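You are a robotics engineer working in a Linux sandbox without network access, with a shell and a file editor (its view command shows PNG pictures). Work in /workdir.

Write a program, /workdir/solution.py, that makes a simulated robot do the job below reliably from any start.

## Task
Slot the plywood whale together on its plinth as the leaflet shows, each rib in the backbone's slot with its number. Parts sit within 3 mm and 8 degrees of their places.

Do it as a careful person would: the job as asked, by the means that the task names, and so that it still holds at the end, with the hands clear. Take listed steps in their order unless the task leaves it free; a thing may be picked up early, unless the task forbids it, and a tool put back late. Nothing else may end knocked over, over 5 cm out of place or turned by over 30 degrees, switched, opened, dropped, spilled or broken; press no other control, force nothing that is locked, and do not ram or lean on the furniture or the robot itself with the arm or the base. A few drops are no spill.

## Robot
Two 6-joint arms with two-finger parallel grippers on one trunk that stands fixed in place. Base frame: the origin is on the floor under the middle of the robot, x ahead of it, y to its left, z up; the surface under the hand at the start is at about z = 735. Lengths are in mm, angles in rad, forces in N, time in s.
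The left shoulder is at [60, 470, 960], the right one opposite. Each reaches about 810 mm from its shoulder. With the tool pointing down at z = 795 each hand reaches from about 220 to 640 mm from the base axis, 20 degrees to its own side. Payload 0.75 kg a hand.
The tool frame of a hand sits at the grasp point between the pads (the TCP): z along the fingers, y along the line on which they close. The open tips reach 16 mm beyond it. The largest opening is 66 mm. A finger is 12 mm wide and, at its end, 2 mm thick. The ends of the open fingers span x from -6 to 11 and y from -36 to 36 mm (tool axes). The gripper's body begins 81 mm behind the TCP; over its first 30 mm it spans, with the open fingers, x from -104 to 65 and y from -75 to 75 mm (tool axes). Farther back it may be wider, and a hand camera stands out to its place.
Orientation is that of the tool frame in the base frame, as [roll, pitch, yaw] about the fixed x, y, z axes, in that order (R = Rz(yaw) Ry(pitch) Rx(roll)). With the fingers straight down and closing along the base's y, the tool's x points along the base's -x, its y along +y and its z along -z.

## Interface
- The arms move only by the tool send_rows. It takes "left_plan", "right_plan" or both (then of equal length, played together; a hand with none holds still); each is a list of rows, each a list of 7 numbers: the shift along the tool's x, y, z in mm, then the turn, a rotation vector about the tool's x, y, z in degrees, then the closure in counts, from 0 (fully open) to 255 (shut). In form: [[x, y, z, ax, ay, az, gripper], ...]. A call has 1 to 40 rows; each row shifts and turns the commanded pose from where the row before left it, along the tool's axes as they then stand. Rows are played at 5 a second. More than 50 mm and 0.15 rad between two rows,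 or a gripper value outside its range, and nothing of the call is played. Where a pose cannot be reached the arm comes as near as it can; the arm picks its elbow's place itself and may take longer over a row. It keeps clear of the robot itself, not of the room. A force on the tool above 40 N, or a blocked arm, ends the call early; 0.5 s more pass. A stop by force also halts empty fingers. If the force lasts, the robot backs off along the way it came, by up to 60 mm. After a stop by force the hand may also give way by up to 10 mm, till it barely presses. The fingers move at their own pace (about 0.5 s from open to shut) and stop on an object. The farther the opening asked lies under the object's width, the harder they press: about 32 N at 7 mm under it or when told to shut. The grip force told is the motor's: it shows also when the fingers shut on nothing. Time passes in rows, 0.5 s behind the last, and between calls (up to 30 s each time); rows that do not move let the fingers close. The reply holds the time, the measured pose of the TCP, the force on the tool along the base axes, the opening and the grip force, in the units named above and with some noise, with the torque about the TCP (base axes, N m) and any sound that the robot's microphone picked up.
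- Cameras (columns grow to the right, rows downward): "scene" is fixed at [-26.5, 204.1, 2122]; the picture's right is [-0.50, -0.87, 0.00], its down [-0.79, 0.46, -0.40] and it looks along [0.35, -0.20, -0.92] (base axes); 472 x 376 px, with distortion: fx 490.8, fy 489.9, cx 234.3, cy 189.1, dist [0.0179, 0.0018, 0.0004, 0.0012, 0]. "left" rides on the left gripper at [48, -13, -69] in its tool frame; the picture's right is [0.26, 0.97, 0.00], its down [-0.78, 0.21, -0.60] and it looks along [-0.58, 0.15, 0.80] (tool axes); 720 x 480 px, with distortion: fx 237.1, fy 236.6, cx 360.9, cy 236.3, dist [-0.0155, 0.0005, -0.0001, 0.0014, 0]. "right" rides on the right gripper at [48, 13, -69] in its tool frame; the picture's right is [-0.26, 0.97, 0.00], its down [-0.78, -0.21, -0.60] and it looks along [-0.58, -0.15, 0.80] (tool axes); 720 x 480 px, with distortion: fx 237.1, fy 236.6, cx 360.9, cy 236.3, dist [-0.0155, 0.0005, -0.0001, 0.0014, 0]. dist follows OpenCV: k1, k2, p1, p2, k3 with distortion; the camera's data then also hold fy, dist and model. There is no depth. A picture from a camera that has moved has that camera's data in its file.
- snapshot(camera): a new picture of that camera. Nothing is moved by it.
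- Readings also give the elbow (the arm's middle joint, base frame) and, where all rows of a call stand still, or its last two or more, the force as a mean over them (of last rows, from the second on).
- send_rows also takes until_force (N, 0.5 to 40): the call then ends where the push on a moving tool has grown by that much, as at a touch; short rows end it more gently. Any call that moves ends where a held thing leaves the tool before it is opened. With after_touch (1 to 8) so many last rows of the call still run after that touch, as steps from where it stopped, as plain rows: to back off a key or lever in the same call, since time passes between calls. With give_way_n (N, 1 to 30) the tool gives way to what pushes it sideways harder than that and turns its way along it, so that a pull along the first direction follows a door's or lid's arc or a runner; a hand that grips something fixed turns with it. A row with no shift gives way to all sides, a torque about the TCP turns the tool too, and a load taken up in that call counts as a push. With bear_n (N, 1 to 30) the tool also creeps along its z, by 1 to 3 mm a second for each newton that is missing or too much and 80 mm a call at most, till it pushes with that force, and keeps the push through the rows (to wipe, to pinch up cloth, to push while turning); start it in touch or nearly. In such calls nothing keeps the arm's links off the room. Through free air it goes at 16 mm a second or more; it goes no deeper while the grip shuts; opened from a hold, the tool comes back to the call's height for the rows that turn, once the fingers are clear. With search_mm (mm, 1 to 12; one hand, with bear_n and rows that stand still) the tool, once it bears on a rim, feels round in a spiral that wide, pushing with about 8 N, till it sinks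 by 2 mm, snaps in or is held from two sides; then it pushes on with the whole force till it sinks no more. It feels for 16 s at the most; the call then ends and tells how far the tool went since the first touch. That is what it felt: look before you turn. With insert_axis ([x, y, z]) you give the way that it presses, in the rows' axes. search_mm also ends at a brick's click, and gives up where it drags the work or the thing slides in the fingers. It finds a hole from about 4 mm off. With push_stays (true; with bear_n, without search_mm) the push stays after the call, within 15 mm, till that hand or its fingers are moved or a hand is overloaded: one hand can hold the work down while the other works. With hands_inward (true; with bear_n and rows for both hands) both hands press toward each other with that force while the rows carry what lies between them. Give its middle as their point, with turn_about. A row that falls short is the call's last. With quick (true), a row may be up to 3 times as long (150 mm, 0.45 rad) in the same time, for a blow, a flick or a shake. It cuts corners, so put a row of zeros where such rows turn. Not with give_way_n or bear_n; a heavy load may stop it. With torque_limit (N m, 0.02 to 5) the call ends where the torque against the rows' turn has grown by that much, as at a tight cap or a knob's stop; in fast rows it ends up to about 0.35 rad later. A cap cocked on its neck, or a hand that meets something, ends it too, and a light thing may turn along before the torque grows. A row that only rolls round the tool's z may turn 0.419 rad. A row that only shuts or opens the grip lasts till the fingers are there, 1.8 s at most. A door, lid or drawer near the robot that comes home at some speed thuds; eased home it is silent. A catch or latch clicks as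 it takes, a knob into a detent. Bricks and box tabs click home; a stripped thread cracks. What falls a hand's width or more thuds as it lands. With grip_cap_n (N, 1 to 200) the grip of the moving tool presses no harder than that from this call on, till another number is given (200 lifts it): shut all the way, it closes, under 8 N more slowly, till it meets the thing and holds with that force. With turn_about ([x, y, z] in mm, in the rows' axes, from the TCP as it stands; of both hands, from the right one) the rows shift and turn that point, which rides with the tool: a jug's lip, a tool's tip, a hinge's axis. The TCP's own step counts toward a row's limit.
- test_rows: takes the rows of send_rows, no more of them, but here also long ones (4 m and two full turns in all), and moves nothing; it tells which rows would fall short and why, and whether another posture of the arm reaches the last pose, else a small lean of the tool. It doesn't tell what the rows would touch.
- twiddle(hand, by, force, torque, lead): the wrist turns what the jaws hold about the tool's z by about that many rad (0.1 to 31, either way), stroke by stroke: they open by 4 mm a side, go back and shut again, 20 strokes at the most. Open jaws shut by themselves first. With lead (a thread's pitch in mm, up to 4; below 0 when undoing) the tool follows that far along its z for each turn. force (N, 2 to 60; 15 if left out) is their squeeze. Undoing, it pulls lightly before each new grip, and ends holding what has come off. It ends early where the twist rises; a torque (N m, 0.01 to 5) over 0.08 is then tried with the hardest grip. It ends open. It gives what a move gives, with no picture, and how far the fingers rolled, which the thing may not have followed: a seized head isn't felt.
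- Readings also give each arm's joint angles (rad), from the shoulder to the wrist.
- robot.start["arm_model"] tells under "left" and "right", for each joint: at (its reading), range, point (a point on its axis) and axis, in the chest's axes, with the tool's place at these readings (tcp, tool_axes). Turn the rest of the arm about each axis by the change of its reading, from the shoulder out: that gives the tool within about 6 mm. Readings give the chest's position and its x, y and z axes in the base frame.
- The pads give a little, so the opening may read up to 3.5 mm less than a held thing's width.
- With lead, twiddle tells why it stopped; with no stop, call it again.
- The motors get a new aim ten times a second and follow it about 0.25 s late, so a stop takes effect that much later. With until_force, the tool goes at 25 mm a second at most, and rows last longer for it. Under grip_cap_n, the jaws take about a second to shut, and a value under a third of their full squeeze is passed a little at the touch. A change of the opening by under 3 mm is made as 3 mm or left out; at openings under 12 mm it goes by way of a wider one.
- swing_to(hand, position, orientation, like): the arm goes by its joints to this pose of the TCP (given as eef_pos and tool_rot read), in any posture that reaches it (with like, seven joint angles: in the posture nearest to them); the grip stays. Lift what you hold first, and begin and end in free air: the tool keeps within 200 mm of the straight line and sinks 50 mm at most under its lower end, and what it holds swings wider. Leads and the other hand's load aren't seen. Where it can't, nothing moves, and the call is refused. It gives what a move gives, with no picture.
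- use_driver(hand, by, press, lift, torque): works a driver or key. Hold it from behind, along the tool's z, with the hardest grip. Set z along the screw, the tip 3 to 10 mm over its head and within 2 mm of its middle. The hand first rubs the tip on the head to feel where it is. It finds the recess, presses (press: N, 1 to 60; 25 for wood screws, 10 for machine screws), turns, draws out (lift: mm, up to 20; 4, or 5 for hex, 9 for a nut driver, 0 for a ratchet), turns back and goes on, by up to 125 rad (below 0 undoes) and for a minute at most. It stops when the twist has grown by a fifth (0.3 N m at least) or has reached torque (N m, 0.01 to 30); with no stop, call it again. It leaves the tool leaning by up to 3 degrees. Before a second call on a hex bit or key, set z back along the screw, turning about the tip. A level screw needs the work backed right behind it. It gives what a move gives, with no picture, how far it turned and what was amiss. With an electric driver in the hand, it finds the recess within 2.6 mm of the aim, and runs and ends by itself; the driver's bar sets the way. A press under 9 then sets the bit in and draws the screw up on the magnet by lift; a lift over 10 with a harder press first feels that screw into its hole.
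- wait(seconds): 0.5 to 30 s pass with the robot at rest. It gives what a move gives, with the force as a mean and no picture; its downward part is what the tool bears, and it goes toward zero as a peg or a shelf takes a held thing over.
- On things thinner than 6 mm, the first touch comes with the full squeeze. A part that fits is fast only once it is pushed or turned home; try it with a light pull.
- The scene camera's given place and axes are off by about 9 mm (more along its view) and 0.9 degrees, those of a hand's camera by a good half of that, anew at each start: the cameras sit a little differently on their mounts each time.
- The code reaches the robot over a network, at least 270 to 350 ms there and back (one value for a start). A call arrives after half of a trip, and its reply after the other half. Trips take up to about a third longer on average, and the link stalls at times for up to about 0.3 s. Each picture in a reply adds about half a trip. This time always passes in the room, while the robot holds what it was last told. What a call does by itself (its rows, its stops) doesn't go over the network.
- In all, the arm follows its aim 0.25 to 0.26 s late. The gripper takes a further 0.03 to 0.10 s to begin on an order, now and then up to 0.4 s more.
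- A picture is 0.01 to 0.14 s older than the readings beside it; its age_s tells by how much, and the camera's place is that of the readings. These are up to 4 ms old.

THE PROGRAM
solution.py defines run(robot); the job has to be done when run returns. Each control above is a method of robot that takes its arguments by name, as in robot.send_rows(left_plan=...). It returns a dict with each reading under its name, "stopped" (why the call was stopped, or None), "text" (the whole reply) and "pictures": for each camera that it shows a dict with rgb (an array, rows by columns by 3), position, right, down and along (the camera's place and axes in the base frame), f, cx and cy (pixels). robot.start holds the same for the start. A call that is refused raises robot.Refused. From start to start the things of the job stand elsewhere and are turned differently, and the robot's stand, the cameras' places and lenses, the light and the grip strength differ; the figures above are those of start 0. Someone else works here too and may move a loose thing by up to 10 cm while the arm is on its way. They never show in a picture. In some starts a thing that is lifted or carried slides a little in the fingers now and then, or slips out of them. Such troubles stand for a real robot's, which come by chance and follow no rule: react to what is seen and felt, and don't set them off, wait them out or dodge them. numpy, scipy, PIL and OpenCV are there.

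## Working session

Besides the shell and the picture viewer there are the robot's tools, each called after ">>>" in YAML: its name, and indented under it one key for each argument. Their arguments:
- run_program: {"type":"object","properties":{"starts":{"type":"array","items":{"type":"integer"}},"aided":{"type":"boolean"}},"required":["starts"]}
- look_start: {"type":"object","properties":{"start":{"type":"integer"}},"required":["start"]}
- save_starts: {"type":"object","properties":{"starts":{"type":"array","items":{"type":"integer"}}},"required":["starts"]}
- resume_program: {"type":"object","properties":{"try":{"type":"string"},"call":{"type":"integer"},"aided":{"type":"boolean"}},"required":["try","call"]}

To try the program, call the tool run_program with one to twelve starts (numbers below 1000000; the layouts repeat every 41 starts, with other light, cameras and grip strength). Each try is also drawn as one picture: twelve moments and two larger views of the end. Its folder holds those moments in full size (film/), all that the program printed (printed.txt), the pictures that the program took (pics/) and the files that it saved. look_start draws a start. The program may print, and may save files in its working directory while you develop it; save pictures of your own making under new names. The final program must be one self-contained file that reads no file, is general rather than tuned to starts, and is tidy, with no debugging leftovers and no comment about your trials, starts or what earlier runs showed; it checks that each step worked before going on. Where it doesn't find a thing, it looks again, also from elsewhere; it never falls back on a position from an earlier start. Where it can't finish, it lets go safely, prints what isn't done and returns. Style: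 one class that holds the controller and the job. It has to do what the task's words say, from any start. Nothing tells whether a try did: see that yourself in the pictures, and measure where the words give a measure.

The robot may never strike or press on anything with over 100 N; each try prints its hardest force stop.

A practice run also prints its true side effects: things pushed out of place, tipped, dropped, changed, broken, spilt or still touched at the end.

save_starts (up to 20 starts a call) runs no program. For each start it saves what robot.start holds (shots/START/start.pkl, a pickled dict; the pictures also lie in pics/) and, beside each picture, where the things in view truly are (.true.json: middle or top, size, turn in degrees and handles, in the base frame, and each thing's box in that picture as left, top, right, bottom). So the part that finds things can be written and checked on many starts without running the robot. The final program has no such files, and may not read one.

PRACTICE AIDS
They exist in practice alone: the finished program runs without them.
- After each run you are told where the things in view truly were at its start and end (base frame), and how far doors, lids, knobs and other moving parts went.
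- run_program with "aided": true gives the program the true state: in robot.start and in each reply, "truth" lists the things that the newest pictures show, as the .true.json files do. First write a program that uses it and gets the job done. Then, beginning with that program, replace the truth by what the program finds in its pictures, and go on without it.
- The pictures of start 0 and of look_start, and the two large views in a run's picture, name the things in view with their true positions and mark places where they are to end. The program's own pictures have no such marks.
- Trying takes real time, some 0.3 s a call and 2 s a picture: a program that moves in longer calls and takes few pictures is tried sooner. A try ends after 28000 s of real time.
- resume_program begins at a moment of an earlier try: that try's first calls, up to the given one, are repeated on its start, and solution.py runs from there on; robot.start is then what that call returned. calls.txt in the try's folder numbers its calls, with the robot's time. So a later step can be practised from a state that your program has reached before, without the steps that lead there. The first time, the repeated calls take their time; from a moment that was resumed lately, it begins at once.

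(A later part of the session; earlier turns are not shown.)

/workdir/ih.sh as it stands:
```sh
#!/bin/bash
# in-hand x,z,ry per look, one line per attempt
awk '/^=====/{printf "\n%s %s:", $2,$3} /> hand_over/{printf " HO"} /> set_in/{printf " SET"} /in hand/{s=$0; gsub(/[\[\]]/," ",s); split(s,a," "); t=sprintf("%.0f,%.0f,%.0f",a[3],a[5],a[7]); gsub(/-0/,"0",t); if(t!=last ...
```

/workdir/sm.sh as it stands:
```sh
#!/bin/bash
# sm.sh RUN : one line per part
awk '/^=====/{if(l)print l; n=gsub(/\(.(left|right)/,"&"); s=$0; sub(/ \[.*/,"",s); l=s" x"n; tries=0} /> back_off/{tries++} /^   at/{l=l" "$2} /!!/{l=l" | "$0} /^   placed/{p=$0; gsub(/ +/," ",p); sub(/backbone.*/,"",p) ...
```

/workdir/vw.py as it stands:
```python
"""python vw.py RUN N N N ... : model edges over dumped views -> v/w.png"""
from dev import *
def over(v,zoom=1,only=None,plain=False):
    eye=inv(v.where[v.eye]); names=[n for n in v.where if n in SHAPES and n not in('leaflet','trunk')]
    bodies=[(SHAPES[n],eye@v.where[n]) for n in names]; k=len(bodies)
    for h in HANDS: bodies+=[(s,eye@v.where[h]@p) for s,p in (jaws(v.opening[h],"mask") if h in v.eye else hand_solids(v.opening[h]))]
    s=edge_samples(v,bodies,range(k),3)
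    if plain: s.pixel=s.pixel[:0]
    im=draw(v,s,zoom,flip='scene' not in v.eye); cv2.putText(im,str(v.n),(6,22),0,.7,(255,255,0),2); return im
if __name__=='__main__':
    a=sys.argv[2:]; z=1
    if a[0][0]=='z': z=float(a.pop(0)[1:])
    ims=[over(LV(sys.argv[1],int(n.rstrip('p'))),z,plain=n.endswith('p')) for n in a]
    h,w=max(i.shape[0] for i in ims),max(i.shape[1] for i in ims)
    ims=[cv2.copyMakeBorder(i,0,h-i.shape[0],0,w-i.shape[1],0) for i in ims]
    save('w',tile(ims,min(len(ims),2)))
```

```bash
cd /workdir; cat src/e_plan.py; sed -n 1,116p src/b_model.py | cut -c1-200
```

```text
    # ------------------------------------------------------------ planning

    def seat(self, name):
        parent, place, _ = SEATS[name]
        return self.where(parent) @ place

    def home(self, name):
        """Where a part's seat is when all beneath it sits true."""
        return self.home(SEATS[name][0]) @ SEATS[name][1] if name in SEATS else self.where(name)

    def efforts(self, hand, name, grasps, place, lift, most_slack, care=25):
        """What it costs the hand to work with each grasp when the part is at this place; infinite where it cannot."""
        obstacles, costs = self.obstacles(hand, [name, OTHER[hand]]), np.full(len(grasps), np.inf)
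        for k, grasp in enumerate(grasps):
            tool = place @ grasp.tool
            if tool[2, 2] > -0.2 or reach_margin(self.arms[hand], tool) < -30:
                continue
            reach = min(self.margin(hand, move(z=z) @ tool) for z in (0, lift))
            if reach > 0:
                room = self.clearance(hand_solids(grasp.width + min(grasp.slack, most_slack)),
                                      tool @ move(z=-2.5 * grasp.axial), obstacles)
                if room > 1.5:
                    costs[k] = care / (reach + 3) + 6 / room
        return costs

    def meeting(self, grasps):
        """A place in the air where each hand can hold a part by its grasp, or None."""
        left, right = grasps["left"], grasps["right"]
        if left.tool[:3, 2] @ right.tool[:3, 2] > 0.35:
            return None
        for a, b in ((left, right), (right, left)):
            points = apply(inv(a.tool) @ b.tool, hand_points(b.width + min(b.slack, 12)))
            if any(gap(shape, apply(inv(place), points)) < 6 for shape, place in hand_solids(a.width + min(a.slack, 12))):
                return None
        directions = [right.tool[:3, 2] - left.tool[:3, 2], right.tool[:3, 2] + left.tool[:3, 2] + 1e-3 * left.tool[:3, 0]]
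        middle, places = (left.tool[:3, 3] + right.tool[:3, 3]) / 2, []
        for pitch in (0, 25, 50, 75, 100):
            for skew in (0, -25, 25):
                aim = (turn("z", skew) @ turn("y", -pitch))[:3, :3]
                rotation = Rotation.align_vectors([aim[:, 1], -aim[:, 2]], directions, [np.inf, 1])[0].as_matrix()
                place = pose((350 + pitch, 0, 960), rotation) @ move(*-middle)
                places.append((min(self.margin(hand, place @ grasps[hand].tool @ move(z=z))
                                   for hand in HANDS for z in (0, -60)), place))
        reach, place = best_of(places)
        return place if reach > 8 else None

    def steadying_pose(self, name, turned):
        """A pose of the free hand with its fingertips just over the whale's back, clear of the other's work; or None."""
        hand, support, spot = STEADY[name]
        spot, tips = apply(self.where(support), spot), np.vstack([shape.points for shape, _ in jaws(0, "solid")])
        work = self.seat(name) @ turned @ inv(self.nodes[name].place)
        points, convex = self.obstacles(hand, [OTHER[hand]])
        around = points[np.linalg.norm(points - spot, axis=1) > 25], convex
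        busy = np.vstack([apply(move(z=z) @ work, hand_points(30)) for z in (0, 40, 80, 120)]), []
        best = (0, None)
        for yaw, pitch, roll in product((0, 30, 60, 90), (0, 20, 35, 50), (0, 20, 35, 50)):
            tool = facing(spot, 0, -SIDE[hand] * yaw, pitch, -SIDE[hand] * roll)
            heights = apply(tool, tips)[:, 2]
            lowest = apply(tool, np.average(tips, 0, np.exp(heights.min() - heights)))
            tool = move(*(spot - lowest)[:2], spot[2] + 0.5 - heights.min()) @ tool
            merit = min(self.margin(hand, tool) / 2, 40 - 30 * (1 + tool[2, 2]))
            if merit > best[0]:
                merit = min(merit, 3 * self.clearance(hand_solids(0), tool, around) - 6,
                            self.clearance(hand_solids(0), tool, busy) - 10)
                best = best_of([best, (merit, tool)])
        self.steady_merit = best[0]
        return best[1]

    def plan(self, name):
        """The cheapest chain of grasps that brings a part, from hand to hand, to its seat.

        Gives the chain as (hand, grasp, place of the hand-over), and how the part is turned in its seat.
        """
        grasps, holder, queue = self.grasps[name], self.nodes[name].parent, []
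        if holder in HANDS:
            grasps = [Record(**{**vars(self.arms[holder].grasp), "tool": inv(self.nodes[name].place)}), *grasps]
            queue.append((0, 0, ((holder, 0),)))
        else:
            grasps = grasps if holder else grasps + self.flat_grasps[name]
            for hand in HANDS:
                for k, cost in enumerate(self.efforts(hand, name, grasps, self.where(name), 25, 16)):
                    if cost < np.inf:
                        heappush(queue, (0, cost + grasps[k].cost, ((hand, k),)))
        turns = [np.eye(4)] if name in ("backbone", "fluke", "name plate") else [np.eye(4), turn("z", 180)]
        seating = {hand: np.array([self.efforts(hand, name, grasps, self.seat(name) @ turned, SEATS[name][2][0] + 8, 7, 50)
                                   for turned in turns]) for hand in HANDS}
        if name in STEADY:
            seating[STEADY[name][0]] += HAND_OVER_COST
        best, reached = (np.inf, None), {}
        while queue and queue[0][0] < best[0]:
            _, cost, chain = heappop(queue)
            hand, k = chain[-1]
            if (hand, k) in reached:
                continue
            place = self.meeting({h: grasps[j] for h, j in chain[-2:]}) if len(chain) > 1 else np.eye(4)
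            if place is None:
                continue
            reached[hand, k] = place
            best = min(best, (cost + seating[hand][:, k].min(), chain), key=lambda entry: entry[0])
            for j, onward in enumerate(seating[OTHER[hand]].min(0)):
                total = cost + HAND_OVER_COST + grasps[j].cost
                if len(chain) < 4 and total < best[0]:
                    heappush(queue, (total + min(onward, HAND_OVER_COST), total, (*chain, (OTHER[hand], j))))
        if best[1] is None:
            raise Trouble(f"no hand can bring the {name} to its seat")
        hand, k = best[1][-1]
        self.plan_cost = best[0]
        return [(h, grasps[j], reached[h, j]) for h, j in best[1]], turns[seating[hand][:, k].argmin()]


# ---------------------------------------------------------------- the kit, as measured (mm)

UNKNOWN, HIDDEN, BLACK, PLY, BURNT, BLUE, WHITE, CHERRY, GREY, SEA, TEAL, SKY, TABLE, INK, GLOSS = range(15)
PALETTE = np.array([(90, 90, 90), (12, 12, 12), (14, 13, 12), (175, 140, 90), (62, 40, 28), (52, 82, 120),
                    (175, 165, 152), (170, 115, 76), (116, 108, 100), (42, 68, 145), (32, 122, 112),
                    (88, 122, 168), (66, 60, 56), (30, 20, 14), (40, 38, 36)], float)
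TABLE_TOP = 735.0
UPRIGHT = turn("x", 90)


def plate(outline, face, rim=BURNT, marks=()):
    """A part cut from 6 mm sheet: it stands in the x-z plane, its foot at z = 0."""
    return slab(outline, -3, 3, face, rim, marks, UPRIGHT)


def block(x0, x1, y0, y1, z0, z1, material=HIDDEN):
    return slab(box(x0, x1, y0, y1), z0, z1, material, material)


def bounding_box(shape):
    return block(*np.c_[shape.points.min(0), shape.points.max(0)].ravel())


def mouth(x, y, length, width):
    return box(x - length / 2, x + length / 2, y - width / 2, y + width / 2), INK


def notch(x, edge, end):
    """The outline of a slot with a flared mouth, from left to right."""
    throat = edge + np.sign(end - edge) * 4
    return [(x - 5.1, edge), (x - 3.15, throat), (x - 3.15, end), (x + 3.15, end), (x + 3.15, throat), (x + 5.1, edge)]


def tab(length, depth):
    return [(length / 2 - 1.5, 0), (length / 2, 2), (length / 2, depth)]


TAB_DEPTH = 14.0
RIB_SIZES = [(52, 67.2), (58, 74.4), (62, 80.2), (64, 83), (62, 81), (59.2, 77.2), (55, 72.7), (50, 67),
             (45.2, 60.5), (40, 54.1), (36, 48.5), (32, 42.9)]
RIB_SLOT_SHARE = 0.461
RIB_SLOTS = [(-148 + 24 * k, 32.4 if k > 8 else 34, 17.2 + 1.35 * max(k - 8, 0)) for k in range(12)]
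LEG_SLOTS = {"front leg": -88, "hind leg": 32}


def rib_outline(number):
    width, height = RIB_SIZES[number - 1]
    angles = np.radians([-57, -43, -28, -14, *np.linspace(0, 90, 8)])
    rise = np.where(angles < 0, -0.545, 0.53) * abs(np.sin(angles)) ** 0.84
    side = np.c_[width / 2 * np.round(np.cos(angles), 9) ** 0.84, height * np.round(0.47 + rise, 3)].tolist()
    if number == 3:
        side[1:5] = [(26.4, 13.6), (36.2, 14.3), (69, 9), (61.5, 21.8), (31.2, 40.2)]
    return mirrored(notch(0, 0, RIB_SLOT_SHARE * height)[3:] + side)


WAVE = mirrored(tab(100, TAB_DEPTH) + [(70, TAB_DEPTH)] + [
    (70 - k * 70 / 12, (25.2, 26.1, 28, 31.2, 36)[min(k % 8, 8 - k % 8)]) for k in range(13)])
NAME_PLATE = mirrored(tab(70, TAB_DEPTH) + [(48, TAB_DEPTH), (48, 30), (44, 34)])
LEG = mirrored(tab(44, TAB_DEPTH) + [(28, TAB_DEPTH), (28, 18), (15.1, 34.2), (13.2, 86)] + notch(0, 86, 72.3)[:2:-1])
SPOUT = mirrored(notch(0, 0, 14)[3:] + [(11.5, 0), (11.5, 22.6), (7.6, 34), (13, 43.3), (22.1, 39.8), (25.2, 48.2),
                                        (17.1, 57.2), (7.2, 54.4), (0, 64.2)])
FLUKE = mirrored([(0, -19.3), (8.9, -18.8), (22, -16.1), (41, -3.2), (53.9, 22), (32.1, 19.2), (13, 12.3), (0, 16.1)])
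BACKBONE = ([(-155, 0), (-158, -8.2), (-170, -16.2), (-190, -18.2), (-212, -15.2), (-229, -5.3), (-236.3, 10),
             (-238.5, 29.3), (-230.5, 48.9), (-214.7, 60)] + notch(-188.1, 62, 48)
            + [(-170, 62), (-161, 52), (-157, 36)] + [point for slot in RIB_SLOTS for point in notch(*slot)]
            + [(140, 32), (164.8, 40.2), (176, 52.1), (182.8, 52.1), (182.8, 63.5), (184.6, 66), (195.4, 66),
               (197.2, 63.5), (197.2, 52.1), (204.2, 52.1), (197.6, 39.2), (177.8, 24.7), (149, 14.5), (45, 0)]
            + notch(32, 0, 7.8)[::-1] + notch(-88, 0, 7.8)[::-1])
EYE = [(-184.6 + 4 * np.cos(a), 26 + 4 * np.sin(a)) for a in np.arange(12) * np.pi / 6]

OUTLINES = {"name plate": NAME_PLATE, "teal wave": WAVE, "blue wave": WAVE, "front leg": LEG, "hind leg": LEG,
            "backbone": BACKBONE, **{f"rib {k}": rib_outline(k) for k in range(1, 13)}, "fluke": FLUKE, "spout": SPOUT}
LOOKS = {"name plate": (GLOSS, GLOSS), "teal wave": (TEAL, TEAL), "blue wave": (SEA, SEA), "front leg": (PLY,),
         "hind leg": (PLY,), "backbone": (PLY, BURNT, [(EYE, INK)]), "spout": (WHITE,),
         "fluke": (SKY, BURNT, [mouth(0, 0, 7.8, 15.8)]),
         **{f"rib {k + 1}": ((PLY, BLUE, WHITE)[k % 3],) for k in range(12)}}
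RACKS = {"left rack": {"blue wave": (0, -135), "rib 1": (46, -81), "spout": (-46, -81), "rib 2": (46, -27),
                       "rib 6": (-46, -27), "rib 3": (0, 27), "rib 4": (46, 81), "rib 5": (-46, 81),
                       "front leg": (0, 135)},
         "right rack": {"name plate": (0, -135), "teal wave": (0, -81), "rib 10": (46, -27), "rib 12": (-46, -27),
                        "rib 11": (46, 27), "rib 9": (-46, 27), "rib 7": (46, 81), "rib 8": (-46, 81),
                        "hind leg": (0, 135)}}
RACK_DEPTH = 12.5
BRACKET = mirrored([(21.9, 5.5), (21.9, 19.2), (12.2, 35.3)])


def face_points(name, spacing):
    """A grid on both faces of a part."""
    outline = np.array(OUTLINES[name], "f4")
    grid = product(*[np.arange(low, high, spacing) for low, high in zip(outline.min(0), outline.max(0))])
    return np.array([(x, y, z) for x, z in grid if cv2.pointPolygonTest(outline, (x, z), False) >= 0 for y in (-3, 3)])


def rack_mouth(name, x, y):
    points = edge_points(SHAPES[name], 0.5)
    return mouth(x, y, 2 * points[points[:, 2] < RACK_DEPTH, 0].max() + 0.5, 6.5)


SHAPES = {name: plate(outline, *LOOKS[name]) for name, outline in OUTLINES.items()}
SHAPES.update({rack: slab(box(-92, 92, -158, 158, 8), 0, 16.3, GREY, GREY,
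                          [rack_mouth(name, x, y) for name, (x, y) in slots.items()])
               for rack, slots in RACKS.items()})
SHAPES["plinth"] = slab(box(-165, 165, -63, 63, 14), 0, 20, CHERRY, BURNT,
                        [mouth(-78, 46.9, 102.5, 8.55), mouth(78, 46.9, 102.5, 8.55), mouth(60, -50, 72.5, 8.6),
                         *[mouth(x, 0, 8.6, 46.5) for x in LEG_SLOTS.values()]])
SHAPES["rest"] = joined(slab(box(-158.2, 42.2, -24.2, 24.2, 5.4), 0, 5.5, PLY, BURNT),
                        *[slab(BRACKET, -5.9, 5.9, PLY, BURNT, (), move(x) @ turn("z", 90) @ UPRIGHT) for x in (-124, 8)])
SHAPES["block"] = block(-32, 32, -11, 11, 0, 17.6)
SHAPES["leaflet"] = slab(box(-280, 280, 0, 304), -100, 0, HIDDEN, HIDDEN, (), turn("x", 60))
SHAPES["trunk"] = block(-200, 178, -600, 600, -300, -130)
CONVEX = ("plinth", "left rack", "right rack", "leaflet", "trunk")
EDGE_POINTS = {name: edge_points(shape, 8 if name in CONVEX else 3) for name, shape in SHAPES.items()}
SKIN_POINTS = {**EDGE_POINTS, **{name: np.vstack([EDGE_POINTS[name], face_points(name, 4)]) for name in OUTLINES}}
```

```bash
cd /workdir; for s in 1 2 4 6 13 14 15 16 18 19 53 49; do echo "== $s"; ./sm.sh 031_start$s 250 | awk '{n=0; for(i=1;i<=NF;i++) if($i ~ /^[0-9]+$/) n++; if(n>7 || /x[2-9]/ || /!!/ || /NOSTEADY/) print}' | sed 's/placed.*\]//'; done
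```

```text
== 1
rib 7 x2 54 38 21 10 1  
== 2
== 4
== 6
spout x1 32 17 6 1   | !! TROUBLE in inspect Trouble the rib 4 is not where it was
== 13
rib 6 x1 56 40 40 21 21 10 1 1  
== 14
== 15
== 16
rib 7 x2 54 38 21 10 1  
rib 4 x1 59 42 42 21 21 10 10 1 1  
== 18
== 19
== 53
rib 7 x3 54 38 38 21 10 10 1 1 54 38 21 10 10 1 1  
== 49
```

```bash
cd /workdir; export OMP_NUM_THREADS=1; ./sm.sh 031_start16 120 | tail -22; grep -n "> inspect" runs/031_start16/log.txt; awk '/> inspect/{p=1} p' runs/031_start16/log.txt | grep -E "shares|final rib|=====|in hand|grip miss|placed| at " | grep -v "^[lr] t" | sed -E 's/ +/ /g' | cut -c1-150 | head -60
```

```text
name plate x1 16 5 1 placed [ 0.01 0.02 0.06 -0.22 -0.45 0.19] 
teal wave x1 16 16 5 1 placed [ 0.08 -0.03 0.16 0.32 0.35 -0.09] 
blue wave x1 16 5 1 placed [-0.01 0.01 -0.05 -0.08 0.44 -0.01] 
front leg x1 16 5 1 placed [ 0.07 0.14 -0.24 -0.24 -0.13 0.01] 
hind leg x1 16 5 1 placed [ 0.05 -0.03 -0.18 0.06 0.07 -0.07] 
backbone x1 26 12 1 placed [ 0.36 -0.09 -0.09 -0.13 -0.12 -0.17] 
rib 1 x1 52 35 21 10 1 placed [-0.01 -0.18 -0.57 0.06 -0.02 0.13] 
rib 2 x1 55 38 21 10 1 placed [-0.02 0.08 0.13 -0.1 0.19 -0.07] 
rib 3 x1 58 41 21 10 1 placed [-0.24 0.15 -0.22 -0.03 0.23 -0.71] 
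rib 4 x1 59 42 21 10 1 placed [ 0.03 0.07 -0.21 0.24 0.26 0.01] 
rib 5 x1 58 41 21 10 1 placed [-0.05 0.18 -0.33 0.02 -0.26 0.29] 
rib 6 x1 56 40 21 10 1 placed [ 0.04 0.15 -0.01 -0.11 0.14 0.19] 
rib 7 x2 54 38 21 10 1 placed [ 0. 0.07 -0.18 -0.14 0.05 0.01] 
rib 8 x1 52 35 21 10 1 placed [ 0.02 0.01 -0.11 -0.15 0.11 -0.02] 
rib 9 x1 49 32 21 10 1 placed [ 0. -0.05 0.34 0.34 -0. 0.03] 
rib 10 x1 43 29 18 7 1 placed [ 0.05 0.06 0.18 -0.16 0.34 0.06] 
rib 11 x1 39 26 16 6 1 placed [ 0.05 0.02 -0.07 -0.07 0.25 0.05] 
rib 12 x1 35 24 15 4 1 placed [ 0.14 -0.03 -0.29 -0.17 0.38 -0.09] 
fluke x1 18 7 1 placed [ 0.05 0.14 0.14 0.23 -0.15 -0.06] 
spout x1 32 17 6 1 placed [ 0.02 -0.03 -0.04 0.11 0.04 0. ] 
rib 4 x1 59 42 21 10 1 placed [-0.01 0.01 -0.25 0.19 -0.06 -0. ] 
rib 4 x1 59 42 42 21 21 10 10 1 1 placed [ 0.21 -0.04 -0.02 0.28 0.99 0.06] 
2738: > inspect
2913: > inspect
3130: > inspect
 shares tealwave:0.67/0 bluewave:0.67/0
 shares tealwave:0.67/0 bluewave:0.67/0 rib8:0.67/0 rib9:0.67/0 rib10:0.67/0 rib11:0.67/0 rib12:0.67/0 fluke:0.67/0
 shares bluewave:0.67/0 rib1:0.62/39 rib2:0.61/40 rib4:0.51/57 rib5:0.61/64 rib6:0.63/62 rib7:0.55/56 rib10:0.42/44 rib11:0.55/38
 shares tealwave:0.67/0 bluewave:0.67/0 rib1:0.67/0 rib2:0.67/0 rib4:0.67/0 rib5:0.67/3 rib6:0.56/3 rib7:0.67/3 rib9:0.64/5 rib10:0.69/7 rib11:0.69/20
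 final rib 1 [ 0.66 0.29 -0.64 0.05 0.09 -0.08]
 final rib 2 [-0.45 -0.35 -0.47 0.01 -0.37 -0.08]
 final rib 3 [ 0.38 0.79 -0.5 0.08 0.07 -0.74]
 final rib 4 [ 0.99 0.23 3. -1.23 -2.56 -0.06]
 final rib 5 [ 0.08 0.63 -0.45 -0.03 0.44 0.38]
 final rib 6 [ 0.53 0.74 -0.33 0.01 0.33 0.2 ]
 final rib 7 [ 0.58 0.64 -0.05 0.26 -0.43 -0.02]
 final rib 8 [-0.46 -0.61 -0.43 -0.03 -0.38 -0.17]
 final rib 9 [-0.42 -0.56 -0.3 0.18 -0.5 -0.15]
 final rib 10 [ 0.37 0.72 -0.05 0.16 1.05 -0.03]
 final rib 11 [-0.32 -0.15 -0.29 0.46 -0.68 0.22]
 final rib 12 [-0.34 -0.48 -0.22 -0.1 -0.06 0.08]
===== rib 4 [('left', array([ -7.12, 0. , 76.36, 178.46, 0. , 23.49]), 6.0)]
 shares rib4:0.68/62
 shares
 shares
 shares
 grip miss [ 0.25 0.71 -0.71 -0.53 -0.27 -0.24]
 shares rib4:0.70/77
 in hand [ 0.24 -0.45 1.41 1.03 -0.04 -0.22]
 shares rib4:0.61/88
 in hand [ 0.77 -0.46 1.84 1.05 -0.73 -0.29]
 shares rib4:0.68/86
 in hand [ 0.85 -0.43 2.01 1.06 -0.89 -0.27]
 shares rib4:0.65/86
 in hand [ 0.96 -0.4 2.16 1.06 -1.09 -0.29]
 at 59 [-0.93 -0.61 0.23 -0.33 0.8 0.02] seat off [ 0.43 0.01 -0.23]
 shares
 in hand [ 1.09 -0.38 2.4 1.03 -1.01 -0.33]
 at 42 [ 0.15 0.18 -0.24 0.09 0.82 0.2 ] seat off [ 0.41 -0.28 -0.17]
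 shares
 in hand [ 1.04 -0.35 2.71 1.03 -1.03 -0.33]
 at 21 [ 1.04 -0.05 0.84 -0.03 0.23 -0.63] seat off [-0.67 -0.66 -0.18]
 shares
 in hand [ 1.12 -0.32 2.93 1.04 -1.28 -0.35]
 at 10 [ 0.58 -0.05 -0.48 -0.02 0.18 0.14] seat off [-0.96 -1.15 -0.21]
 shares
 in hand [ 1.11 -0.28 3.16 1.02 -1.45 -0.38]
 at 1 [ 0.08 0.23 0.32 0.45 0.16 -0.07] seat off [-0.49 -0.57 -0.24]
 shares rib4:0.66/62
 placed [-0.01 0.01 -0.25 0.19 -0.06 -0. ] backbone [ 0.44 -0.24 -0.06 -0.07 -0.2 0.15]
 shares tealwave:0.67/0 bluewave:0.67/0
 shares tealwave:0.67/0 bluewave:0.67/0 rib8:0.67/0 rib9:0.67/0 rib10:0.67/0 rib11:0.67/0 rib12:0.67/0 fluke:0.67/0
 shares bluewave:0.67/0 rib1:0.64/41 rib2:0.56/39 rib4:0.48/58 rib5:0.62/65 rib7:0.62/55 rib9:0.66/55 rib10:0.53/43 rib11:0.62/39
 shares tealwave:0.67/0 bluewave:0.67/0 rib1:0.67/0 rib2:0.67/0 rib3:0.67/6 rib4:0.67/0 rib6:0.67/3 rib7:0.56/3 rib9:0.62/7 rib10:0.54/7 rib12:0.60/34
 final rib 1 [-0.54 -0.44 -0.64 0.12 0.04 0.21]
 final rib 2 [ 0.57 0.37 -0.3 -0.34 -0.24 0.2 ]
 final rib 3 [-0.68 -0.07 -0.61 0.08 0.05 -0.56]
 final rib 4 [-0. -0.43 3.33 -0.39 -3.51 -0.05]
 final rib 5 [-0.78 -0.18 -0.5 0.02 0.46 0.61]
 final rib 6 [-0.36 -0.12 -0.43 0.08 0.22 0.38]
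 final rib 7 [-0.35 -0.18 -0.33 0.09 0.57 0.1 ]
 final rib 8 [ 0.12 0.18 -0.36 -0.03 -0.44 0.15]
 final rib 9 [ 0.09 0.25 -0.24 0.11 -0.48 0.02]
 final rib 10 [-0.23 0.02 -0.17 0.53 0.54 0.38]
 final rib 11 [ 0.39 0.69 -0.25 0.07 -0.88 0.54]
```

```bash
cd /workdir; export OMP_NUM_THREADS=1; awk '/> inspect/{p=1} p' runs/031_start16/log.txt | grep -E "reg " | head -8 | cut -c1-40; awk '/> inspect/{p=1} p' runs/031_start6/log.txt | grep -E "reg |shares" | head -9 | cut -c1-60; cat zm.py
```

```text
  reg 291 left camera nameplate:46/55 pl
  reg 292 left camera nameplate:23/25 pl
  reg 293 right camera nameplate:48/58 p
  reg 293 right camera nameplate:48/58 p
  reg 293 right camera nameplate:48/58 p
  reg 294 right camera nameplate:33/34 p
  reg 294 right camera nameplate:33/34 p
  reg 294 right camera nameplate:33/34 p
  reg 284 left camera nameplate:47/56 plinth:67/68 backbone:
   shares tealwave:0.67/0 bluewave:0.67/0 rib2:0.67/93 rib3:
  reg 285 left camera nameplate:25/27 plinth:159/199 backbon
  reg 285 left camera nameplate:25/27 plinth:159/199 backbon
  reg 285 left camera nameplate:25/27 plinth:159/199 backbon
   shares tealwave:0.67/0 bluewave:0.67/0 rib7:0.57/1 rib8:0
  reg 286 right camera nameplate:42/51 plinth:108/128 backbo
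  reg 286 right camera nameplate:42/51 plinth:108/129 backbo
  reg 286 right camera nameplate:42/51 plinth:108/129 backbo
"""python zm.py RUN NAME N... : zoom on a part with all its model edges before (red) and after (green) the look"""
from dev import *
def place_in(mem,name):
    n=mem[1][name]; return (place_in(mem,n.parent) if n.parent else np.eye(4))@n.place
def crop(v,name,Z=4,half=(70,70),extra=()):
    after=inv(v.where[v.eye])@v.where[name]; places=[(after,(0,255,0))]
    if hasattr(v,'before'): places.insert(0,(inv(place_in(v.before[0],v.eye))@place_in(v.before[0],name),(255,0,0)))
    places+=list(extra)
    c=project(v,apply(places[0][0],SHAPES[name].points)); c=(c.min(0)+c.max(0))/2
    x,y=np.meshgrid(np.arange(-half[0]*Z,half[0]*Z)/-Z+c[0],np.arange(-half[1]*Z,half[1]*Z)/-Z+c[1])
    im=np.ascontiguousarray((255*(colours_at(v,np.dstack([x,y]))/255)**.6).astype('u1'))
    for p,col in places:
        px=(project(v,apply(p,edge_points(SHAPES[name],2.5)))-c)*-Z+np.array(half)*Z
        for q in px: cv2.circle(im,tuple(int(round(t)) for t in q),1,col,-1)
    cv2.putText(im,str(v.n),(6,22),0,.7,(255,255,0),2); return im
if __name__=='__main__':
    save('w',tile([crop(LV(sys.argv[1],int(n)),sys.argv[2],half=(55,70)) for n in sys.argv[3:]],3))
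```

```bash
cd /workdir; export OMP_NUM_THREADS=1; python vw.py 031_start16 291p 292p 293p 294p; cp v/w.png v/w1.png;  python zm.py 031_start16 'rib 4' 291 293 296 298 300 304
```

```text
(no output)
```

View /workdir/v/w1.png

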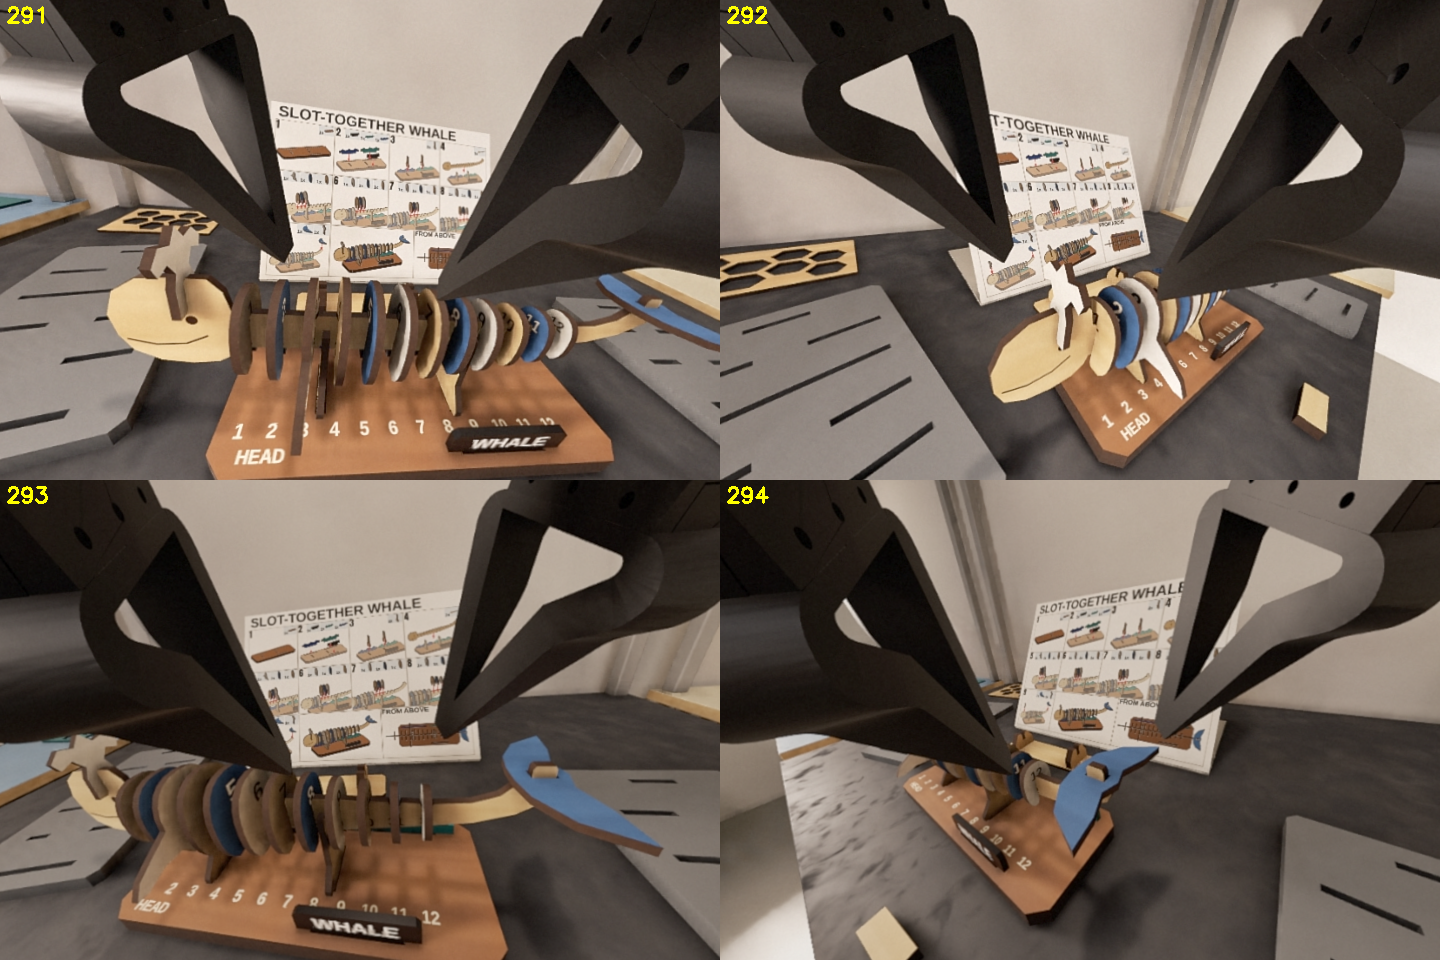

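View /workdir/v/w.png

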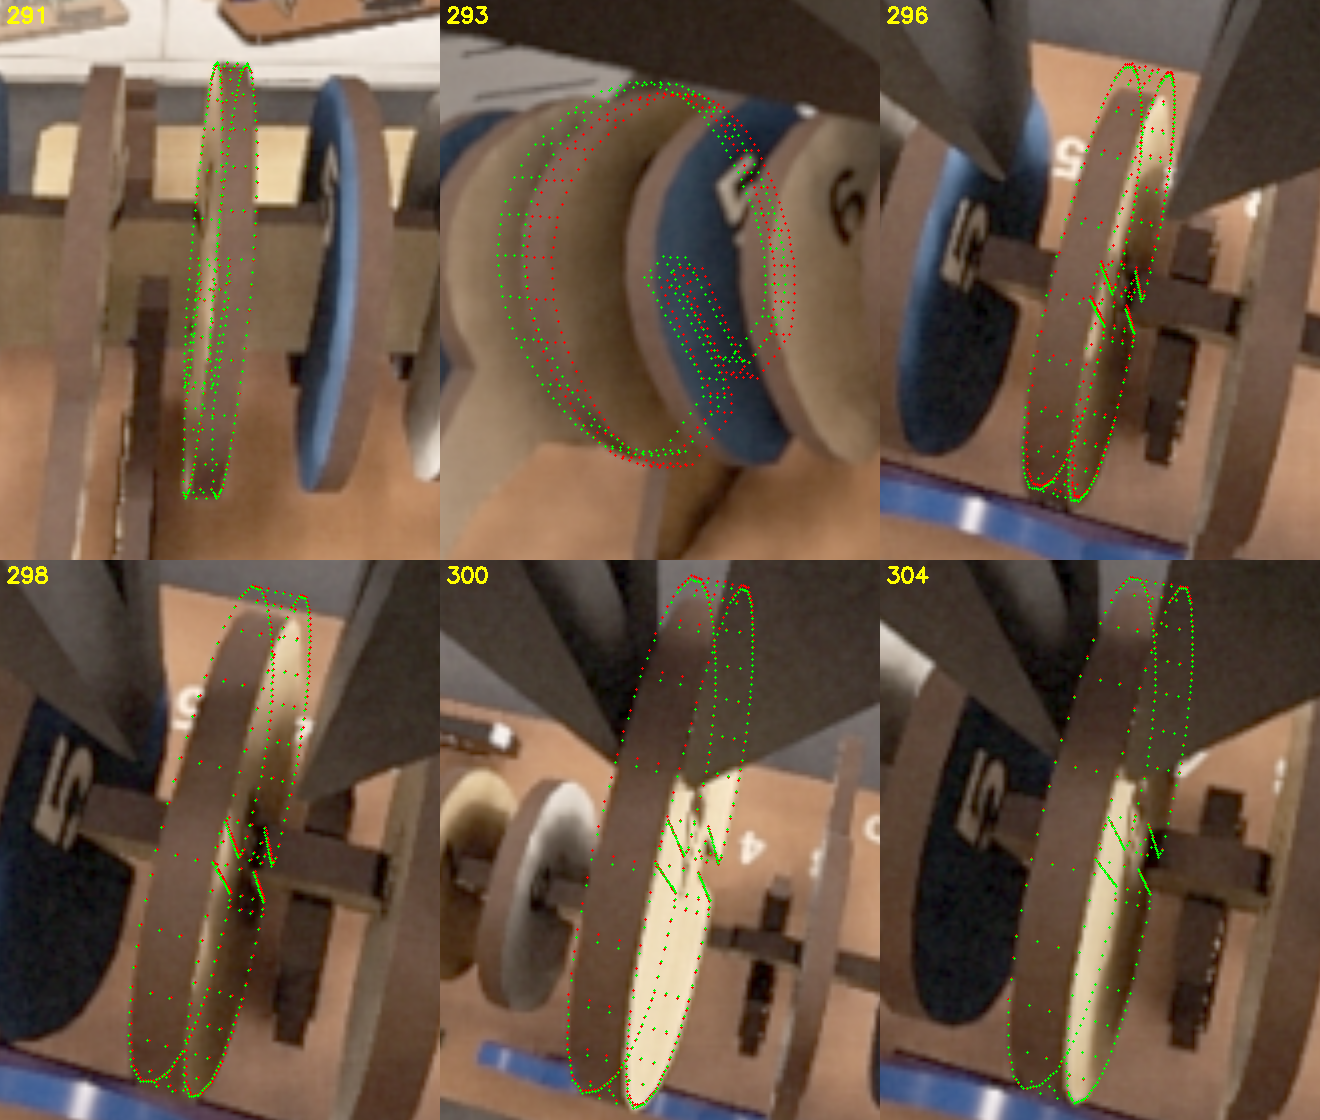

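```bash
cd /workdir; python - <<'E'
import glob,re,collections
import numpy as np
res=collections.defaultdict(list)
for f in sorted(glob.glob('runs/03[01]_*/log.txt')):
    t=open(f).read()
    if '> inspect' not in t: continue
    t=t.split('> inspect')[1]
    seen=set(); acc=collections.defaultdict(lambda:[0,0])
    for l in t.split('\n'):
        m=re.match(r'  reg (\d+) ',l)
        if m and m[1] not in seen and len(seen)<4:
            seen.add(m[1])
            for n,a,b in re.findall(r'(\w+):(\d+)/(\d+)',l): acc[n][0]+=int(a); acc[n][1]+=int(b)
    for n,(a,b) in acc.items(): res[n].append(((a+4)/(b+6),b))
for n,v in res.items():
    v=np.array(v); print(n,np.sort(v[:,0])[:4].round(2),'median',np.median(v[:,0]).round(2),'n',int(v[:,1].min()),int(np.median(v[:,1])))
E
echo; for r in runs/03[01]_*; do awk '/> inspect/{exit} /^=====/{part=$2$3} /  reg /{ if($2==last){c++; line[c]=$0} else {last=$2; c=1; line[1]=$0}} /shares/{ if(c>1) {n++; m1=line[1]; sub(/.*moved/,"",m1)} c=0} END{printf "%d ", n}' $r/log.txt; done
```

```text
nameplate [0.77 0.81 0.83 0.84] median 0.89 n 129 160
plinth [0.71 0.72 0.75 0.76] median 0.8 n 395 544
backbone [0.77 0.8  0.82 0.83] median 0.86 n 498 552
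rib1 [0.68 0.71 0.73 0.73] median 0.79 n 137 166
spout [0.87 0.88 0.89 0.9 ] median 0.94 n 192 248
rib2 [0.71 0.72 0.73 0.74] median 0.83 n 167 186
rib6 [0.6  0.68 0.73 0.75] median 0.75 n 135 148
rib3 [0.73 0.74 0.76 0.79] median 0.83 n 231 269
rib4 [0.53 0.53 0.56 0.64] median 0.73 n 125 164
rib5 [0.62 0.65 0.68 0.74] median 0.8 n 152 166
rib10 [0.59 0.63 0.63 0.73] median 0.81 n 69 98
rib12 [0.77 0.81 0.84 0.85] median 0.89 n 69 94
rib11 [0.69 0.72 0.74 0.75] median 0.8 n 74 94
rib9 [0.48 0.59 0.66 0.69] median 0.72 n 95 104
rib7 [0.54 0.59 0.64 0.64] median 0.71 n 107 120
rib8 [0.68 0.7  0.74 0.76] median 0.81 n 97 109
frontleg [0.57 0.64 0.64 0.64] median 0.71 n 69 81
hindleg [0.56 0.57 0.66 0.67] median 0.72 n 71 90
fluke [0.96 0.97 0.97 0.97] median 0.98 n 181 297
tealwave [0.58 0.62 0.73 0.75] median 0.82 n 2 6

8 6 35 15 20 18 10 10 10 4 4 6 11 1 18 16 6 29 20 31 
```

```bash
cd /workdir; python - <<'E'
import glob,re,collections
for f in sorted(glob.glob('runs/03[01]_*/log.txt')):
    grp=[];part='survey';ctx=''
    for l in open(f):
        if l.startswith('====='): part=l[6:l.index('[')].strip()
        if l.startswith(' > ') and not l.startswith((' > adv',' > trav',' > back')): ctx=l[3:].split()[0]
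        m=re.match(r'  reg (\d+) ',l)
        if m:
            if grp and grp[0][0]!=m[1]: grp=[]
            grp.append((m[1],{n:((int(a)+4)/(int(b)+6),int(b)) for n,a,b in re.findall(r'(\w+):(\d+)/(\d+)',l)},l[l.index('moved')+6:].strip()))
        if 'shares' in l and len(grp)>1:
            g0=grp[0][1]
            out=[f'{n}:{g0[n][0]:.2f}->'+'/'.join(f'{g[1][n][0]:.2f}' for g in grp[1:] if n in g[1])+f'({g0[n][1]})' for n in g0 if g0[n][1]>12 and g0[n][0]<0.6 and max([g[1].get(n,(0,))[0] for g in grp[1:]])>g0[n][0]+0.13]
            if out: print(f.split('/')[1],part,ctx,grp[0][0],*out)
            grp=[]
E
```

```text
030_start10 spout let_go 294 backbone:0.48->0.86(123)
030_start11 spout inspect 300 rib4:0.38->0.35/0.54(47)
030_start12 name plate set_in 26 nameplate:0.29->0.89(66)
030_start12 name plate set_in 34 nameplate:0.49->0.61/0.62(77)
030_start12 rib 6 let_go 185 backbone:0.39->0.90(270) tealwave:0.34->0.51(62)
030_start12 rib 11 let_go 281 rib4:0.43->0.57/0.57(15)
030_start17 front leg set_in 64 frontleg:0.23->0.63(221)
030_start17 rib 8 hand_over 230 rib8:0.55->0.92(115)
030_start3 hind leg set_in 75 hindleg:0.28->0.67(84)
030_start3 rib 5 let_go 163 backbone:0.37->0.87(319)
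030_start3 rib 6 let_go 176 backbone:0.50->0.85(226)
030_start3 spout inspect 300 rib4:0.23->0.61/0.25(33) rib5:0.43->0.45/0.62(43)
030_start5 teal wave set_in 45 tealwave:0.35->0.40/0.49(37)
030_start5 rib 5 let_go 162 backbone:0.41->0.42/0.90(269)
030_start9 hind leg set_in 75 hindleg:0.42->0.82(85)
031_start15 rib 7 set_in 176 rib7:0.19->0.71(129)
031_start15 rib 10 steady 219 rib10:0.13->0.73(98)
031_start16 spout inspect 293 rib4:0.34->0.42/0.51(59)
031_start16 rib 4 inspect 310 rib4:0.34->0.47/0.48(58)
031_start19 rib 9 steady 210 rib9:0.59->0.67/0.73(121)
031_start49 spout inspect 287 rib3:0.50->0.65/0.75(14)
```

```bash
cd /workdir; ./ih.sh 030_start12 | grep -E "name plate"; ./ih.sh 030_start17 | grep -E "front leg|rib 8"; ./ih.sh 030_start3 | grep "hind leg";  ./ih.sh 030_start9 | grep "hind leg"; ./ih.sh 031_start15 | grep -E "rib 7|rib 10"; ./ih.sh 031_start19 | grep "rib 9"; grep -A3 -E "reg 185 " runs/030_start12/log.txt | cut -c1-30,200-400 | sed -E 's/ +/ /g' | head; grep -B14 -A3 -E "reg 176 " runs/031_start15/log.txt | cut -c1-170 | sed -E 's/ +/ /g'
```

```text
name plate: 1,-1,1 SET 5,5,2... 5,5,1 5,5,0.. 5,5,-2 5,5,-4 4,5,-5. 4,5,-6..
front leg: -2,-4,0 SET -1,0,0....
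rib 8: 0,0,0 HO.. HO 1,0,3 1,0,1 HO 0,0,1 -3,1,-3 SET -3,2,-3 -3,2,-2 -3,2,-1 -3,3,-1 -4,3,0. -4,3,1.... -4,4,1.
hind leg: 1,-1,0 SET -1,3,1.. -1,3,0.
hind leg: 0,0,0 SET -1,4,9... -1,4,10
rib 7: 0,0,0 SET 0,1,-2......
rib 10: 0,-1,0 SET 0,1,-4.... -1,1,-4.
rib 9:. SET.......
 reg 185 left camera rib6:39/ [ 0.54 -0.02 -0.76 -0.28 0.62 -1.11]
 reg 185 left camera rib6:46/ [ 0.95 -0.11 -0.71 -0.26 0.39 -1.6 ]
 shares
 placed [ 0.08 -0.09 -0.29 -
 > install rib 7
r t 1559.1 at [ 609.9 -333.6 780.5] lag [ 0 9 -3 -15 6 8] sag [ -1 9 -1 -12 3 5] F [1.4, 0.5, -1.1] op 53.8 
 > advance right 6
r t 1560.7 at [ 609.4 -333.8 784.7] lag [ 0 25 -8 -14 6 5] sag [ -1 9 -1 -12 3 5] F [8.5, 2.8, -5.9] op 53.8 
r t 1562.3 at [ 609.6 -333.8 790.2] lag [ 1 24 -7 -17 2 10] sag [ -1 9 -1 -12 3 5] F [10.8, 3.4, -5.0] op 53.8 
r t 1563.8 at [ 609.1 -334.3 793.4] lag [ 1 28 1 -18 6 11] sag [ -1 9 -1 -12 3 5] F [-0.1, -0.6, -5.1] op 53.8 
r t 1565.3 at [ 610. -333.9 799.8] lag [ 0 26 -7 -8 0 -3] sag [ -1 9 -1 -12 3 5] F [7.3, 1.9, -4.1] op 53.8 
r t 1566.8 at [ 609.9 -334.4 800.3] lag [ 1 19 4 -9 2 4] sag [ -1 9 -1 -12 3 5] F [1.6, -0.3, -3.2] op 53.8 
r t 1568.8 at [ 608.9 -335.4 850. ] lag [ 0 23 10 -1 3 -5] sag [ 0 9 0 -9 4 3] F [0.4, 0.0, -5.2] op 53.8 
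 reg 175 right camera rightrack:363/363 rib10:56/57 rib12:9/9 rib11:35/38 rib8:33/39 rib7:130/131 moved [ 0.19 -0.35 0.06 -0.03 -0.02 -0.12]
 shares
 in hand [ 0.17 -0.1 0.46 -0.35 -0.08 0.16]
 > set_in right rib 7
 > travel right
r t 1588.1 at [432.1 60.1 952.8] lag [ -1 16 -34 10 27 -9] sag [ -3 26 -21 5 21 -5] F [-7.6, -9.1, -1.2] op 53.8 
 reg 176 right camera backbone:116/132 rib1:4/4 rib2:54/55 rib6:46/53 rib3:122/132 rib4:43/67 rib5:70/72 plinth:144/144 bluewave:39/45 nameplate:11/11 tealwave:21/30 rib
 reg 176 right camera backbone:121/137 rib1:4/4 rib2:54/55 rib6:46/53 rib3:122/132 rib4:44/67 rib5:70/72 plinth:145/145 bluewave:39/45 nameplate:12/12 tealwave:22/31 rib
 shares
 in hand [-0.06 -0.13 1.04 -0.43 -1.74 0.06]
 > advance right 14
```

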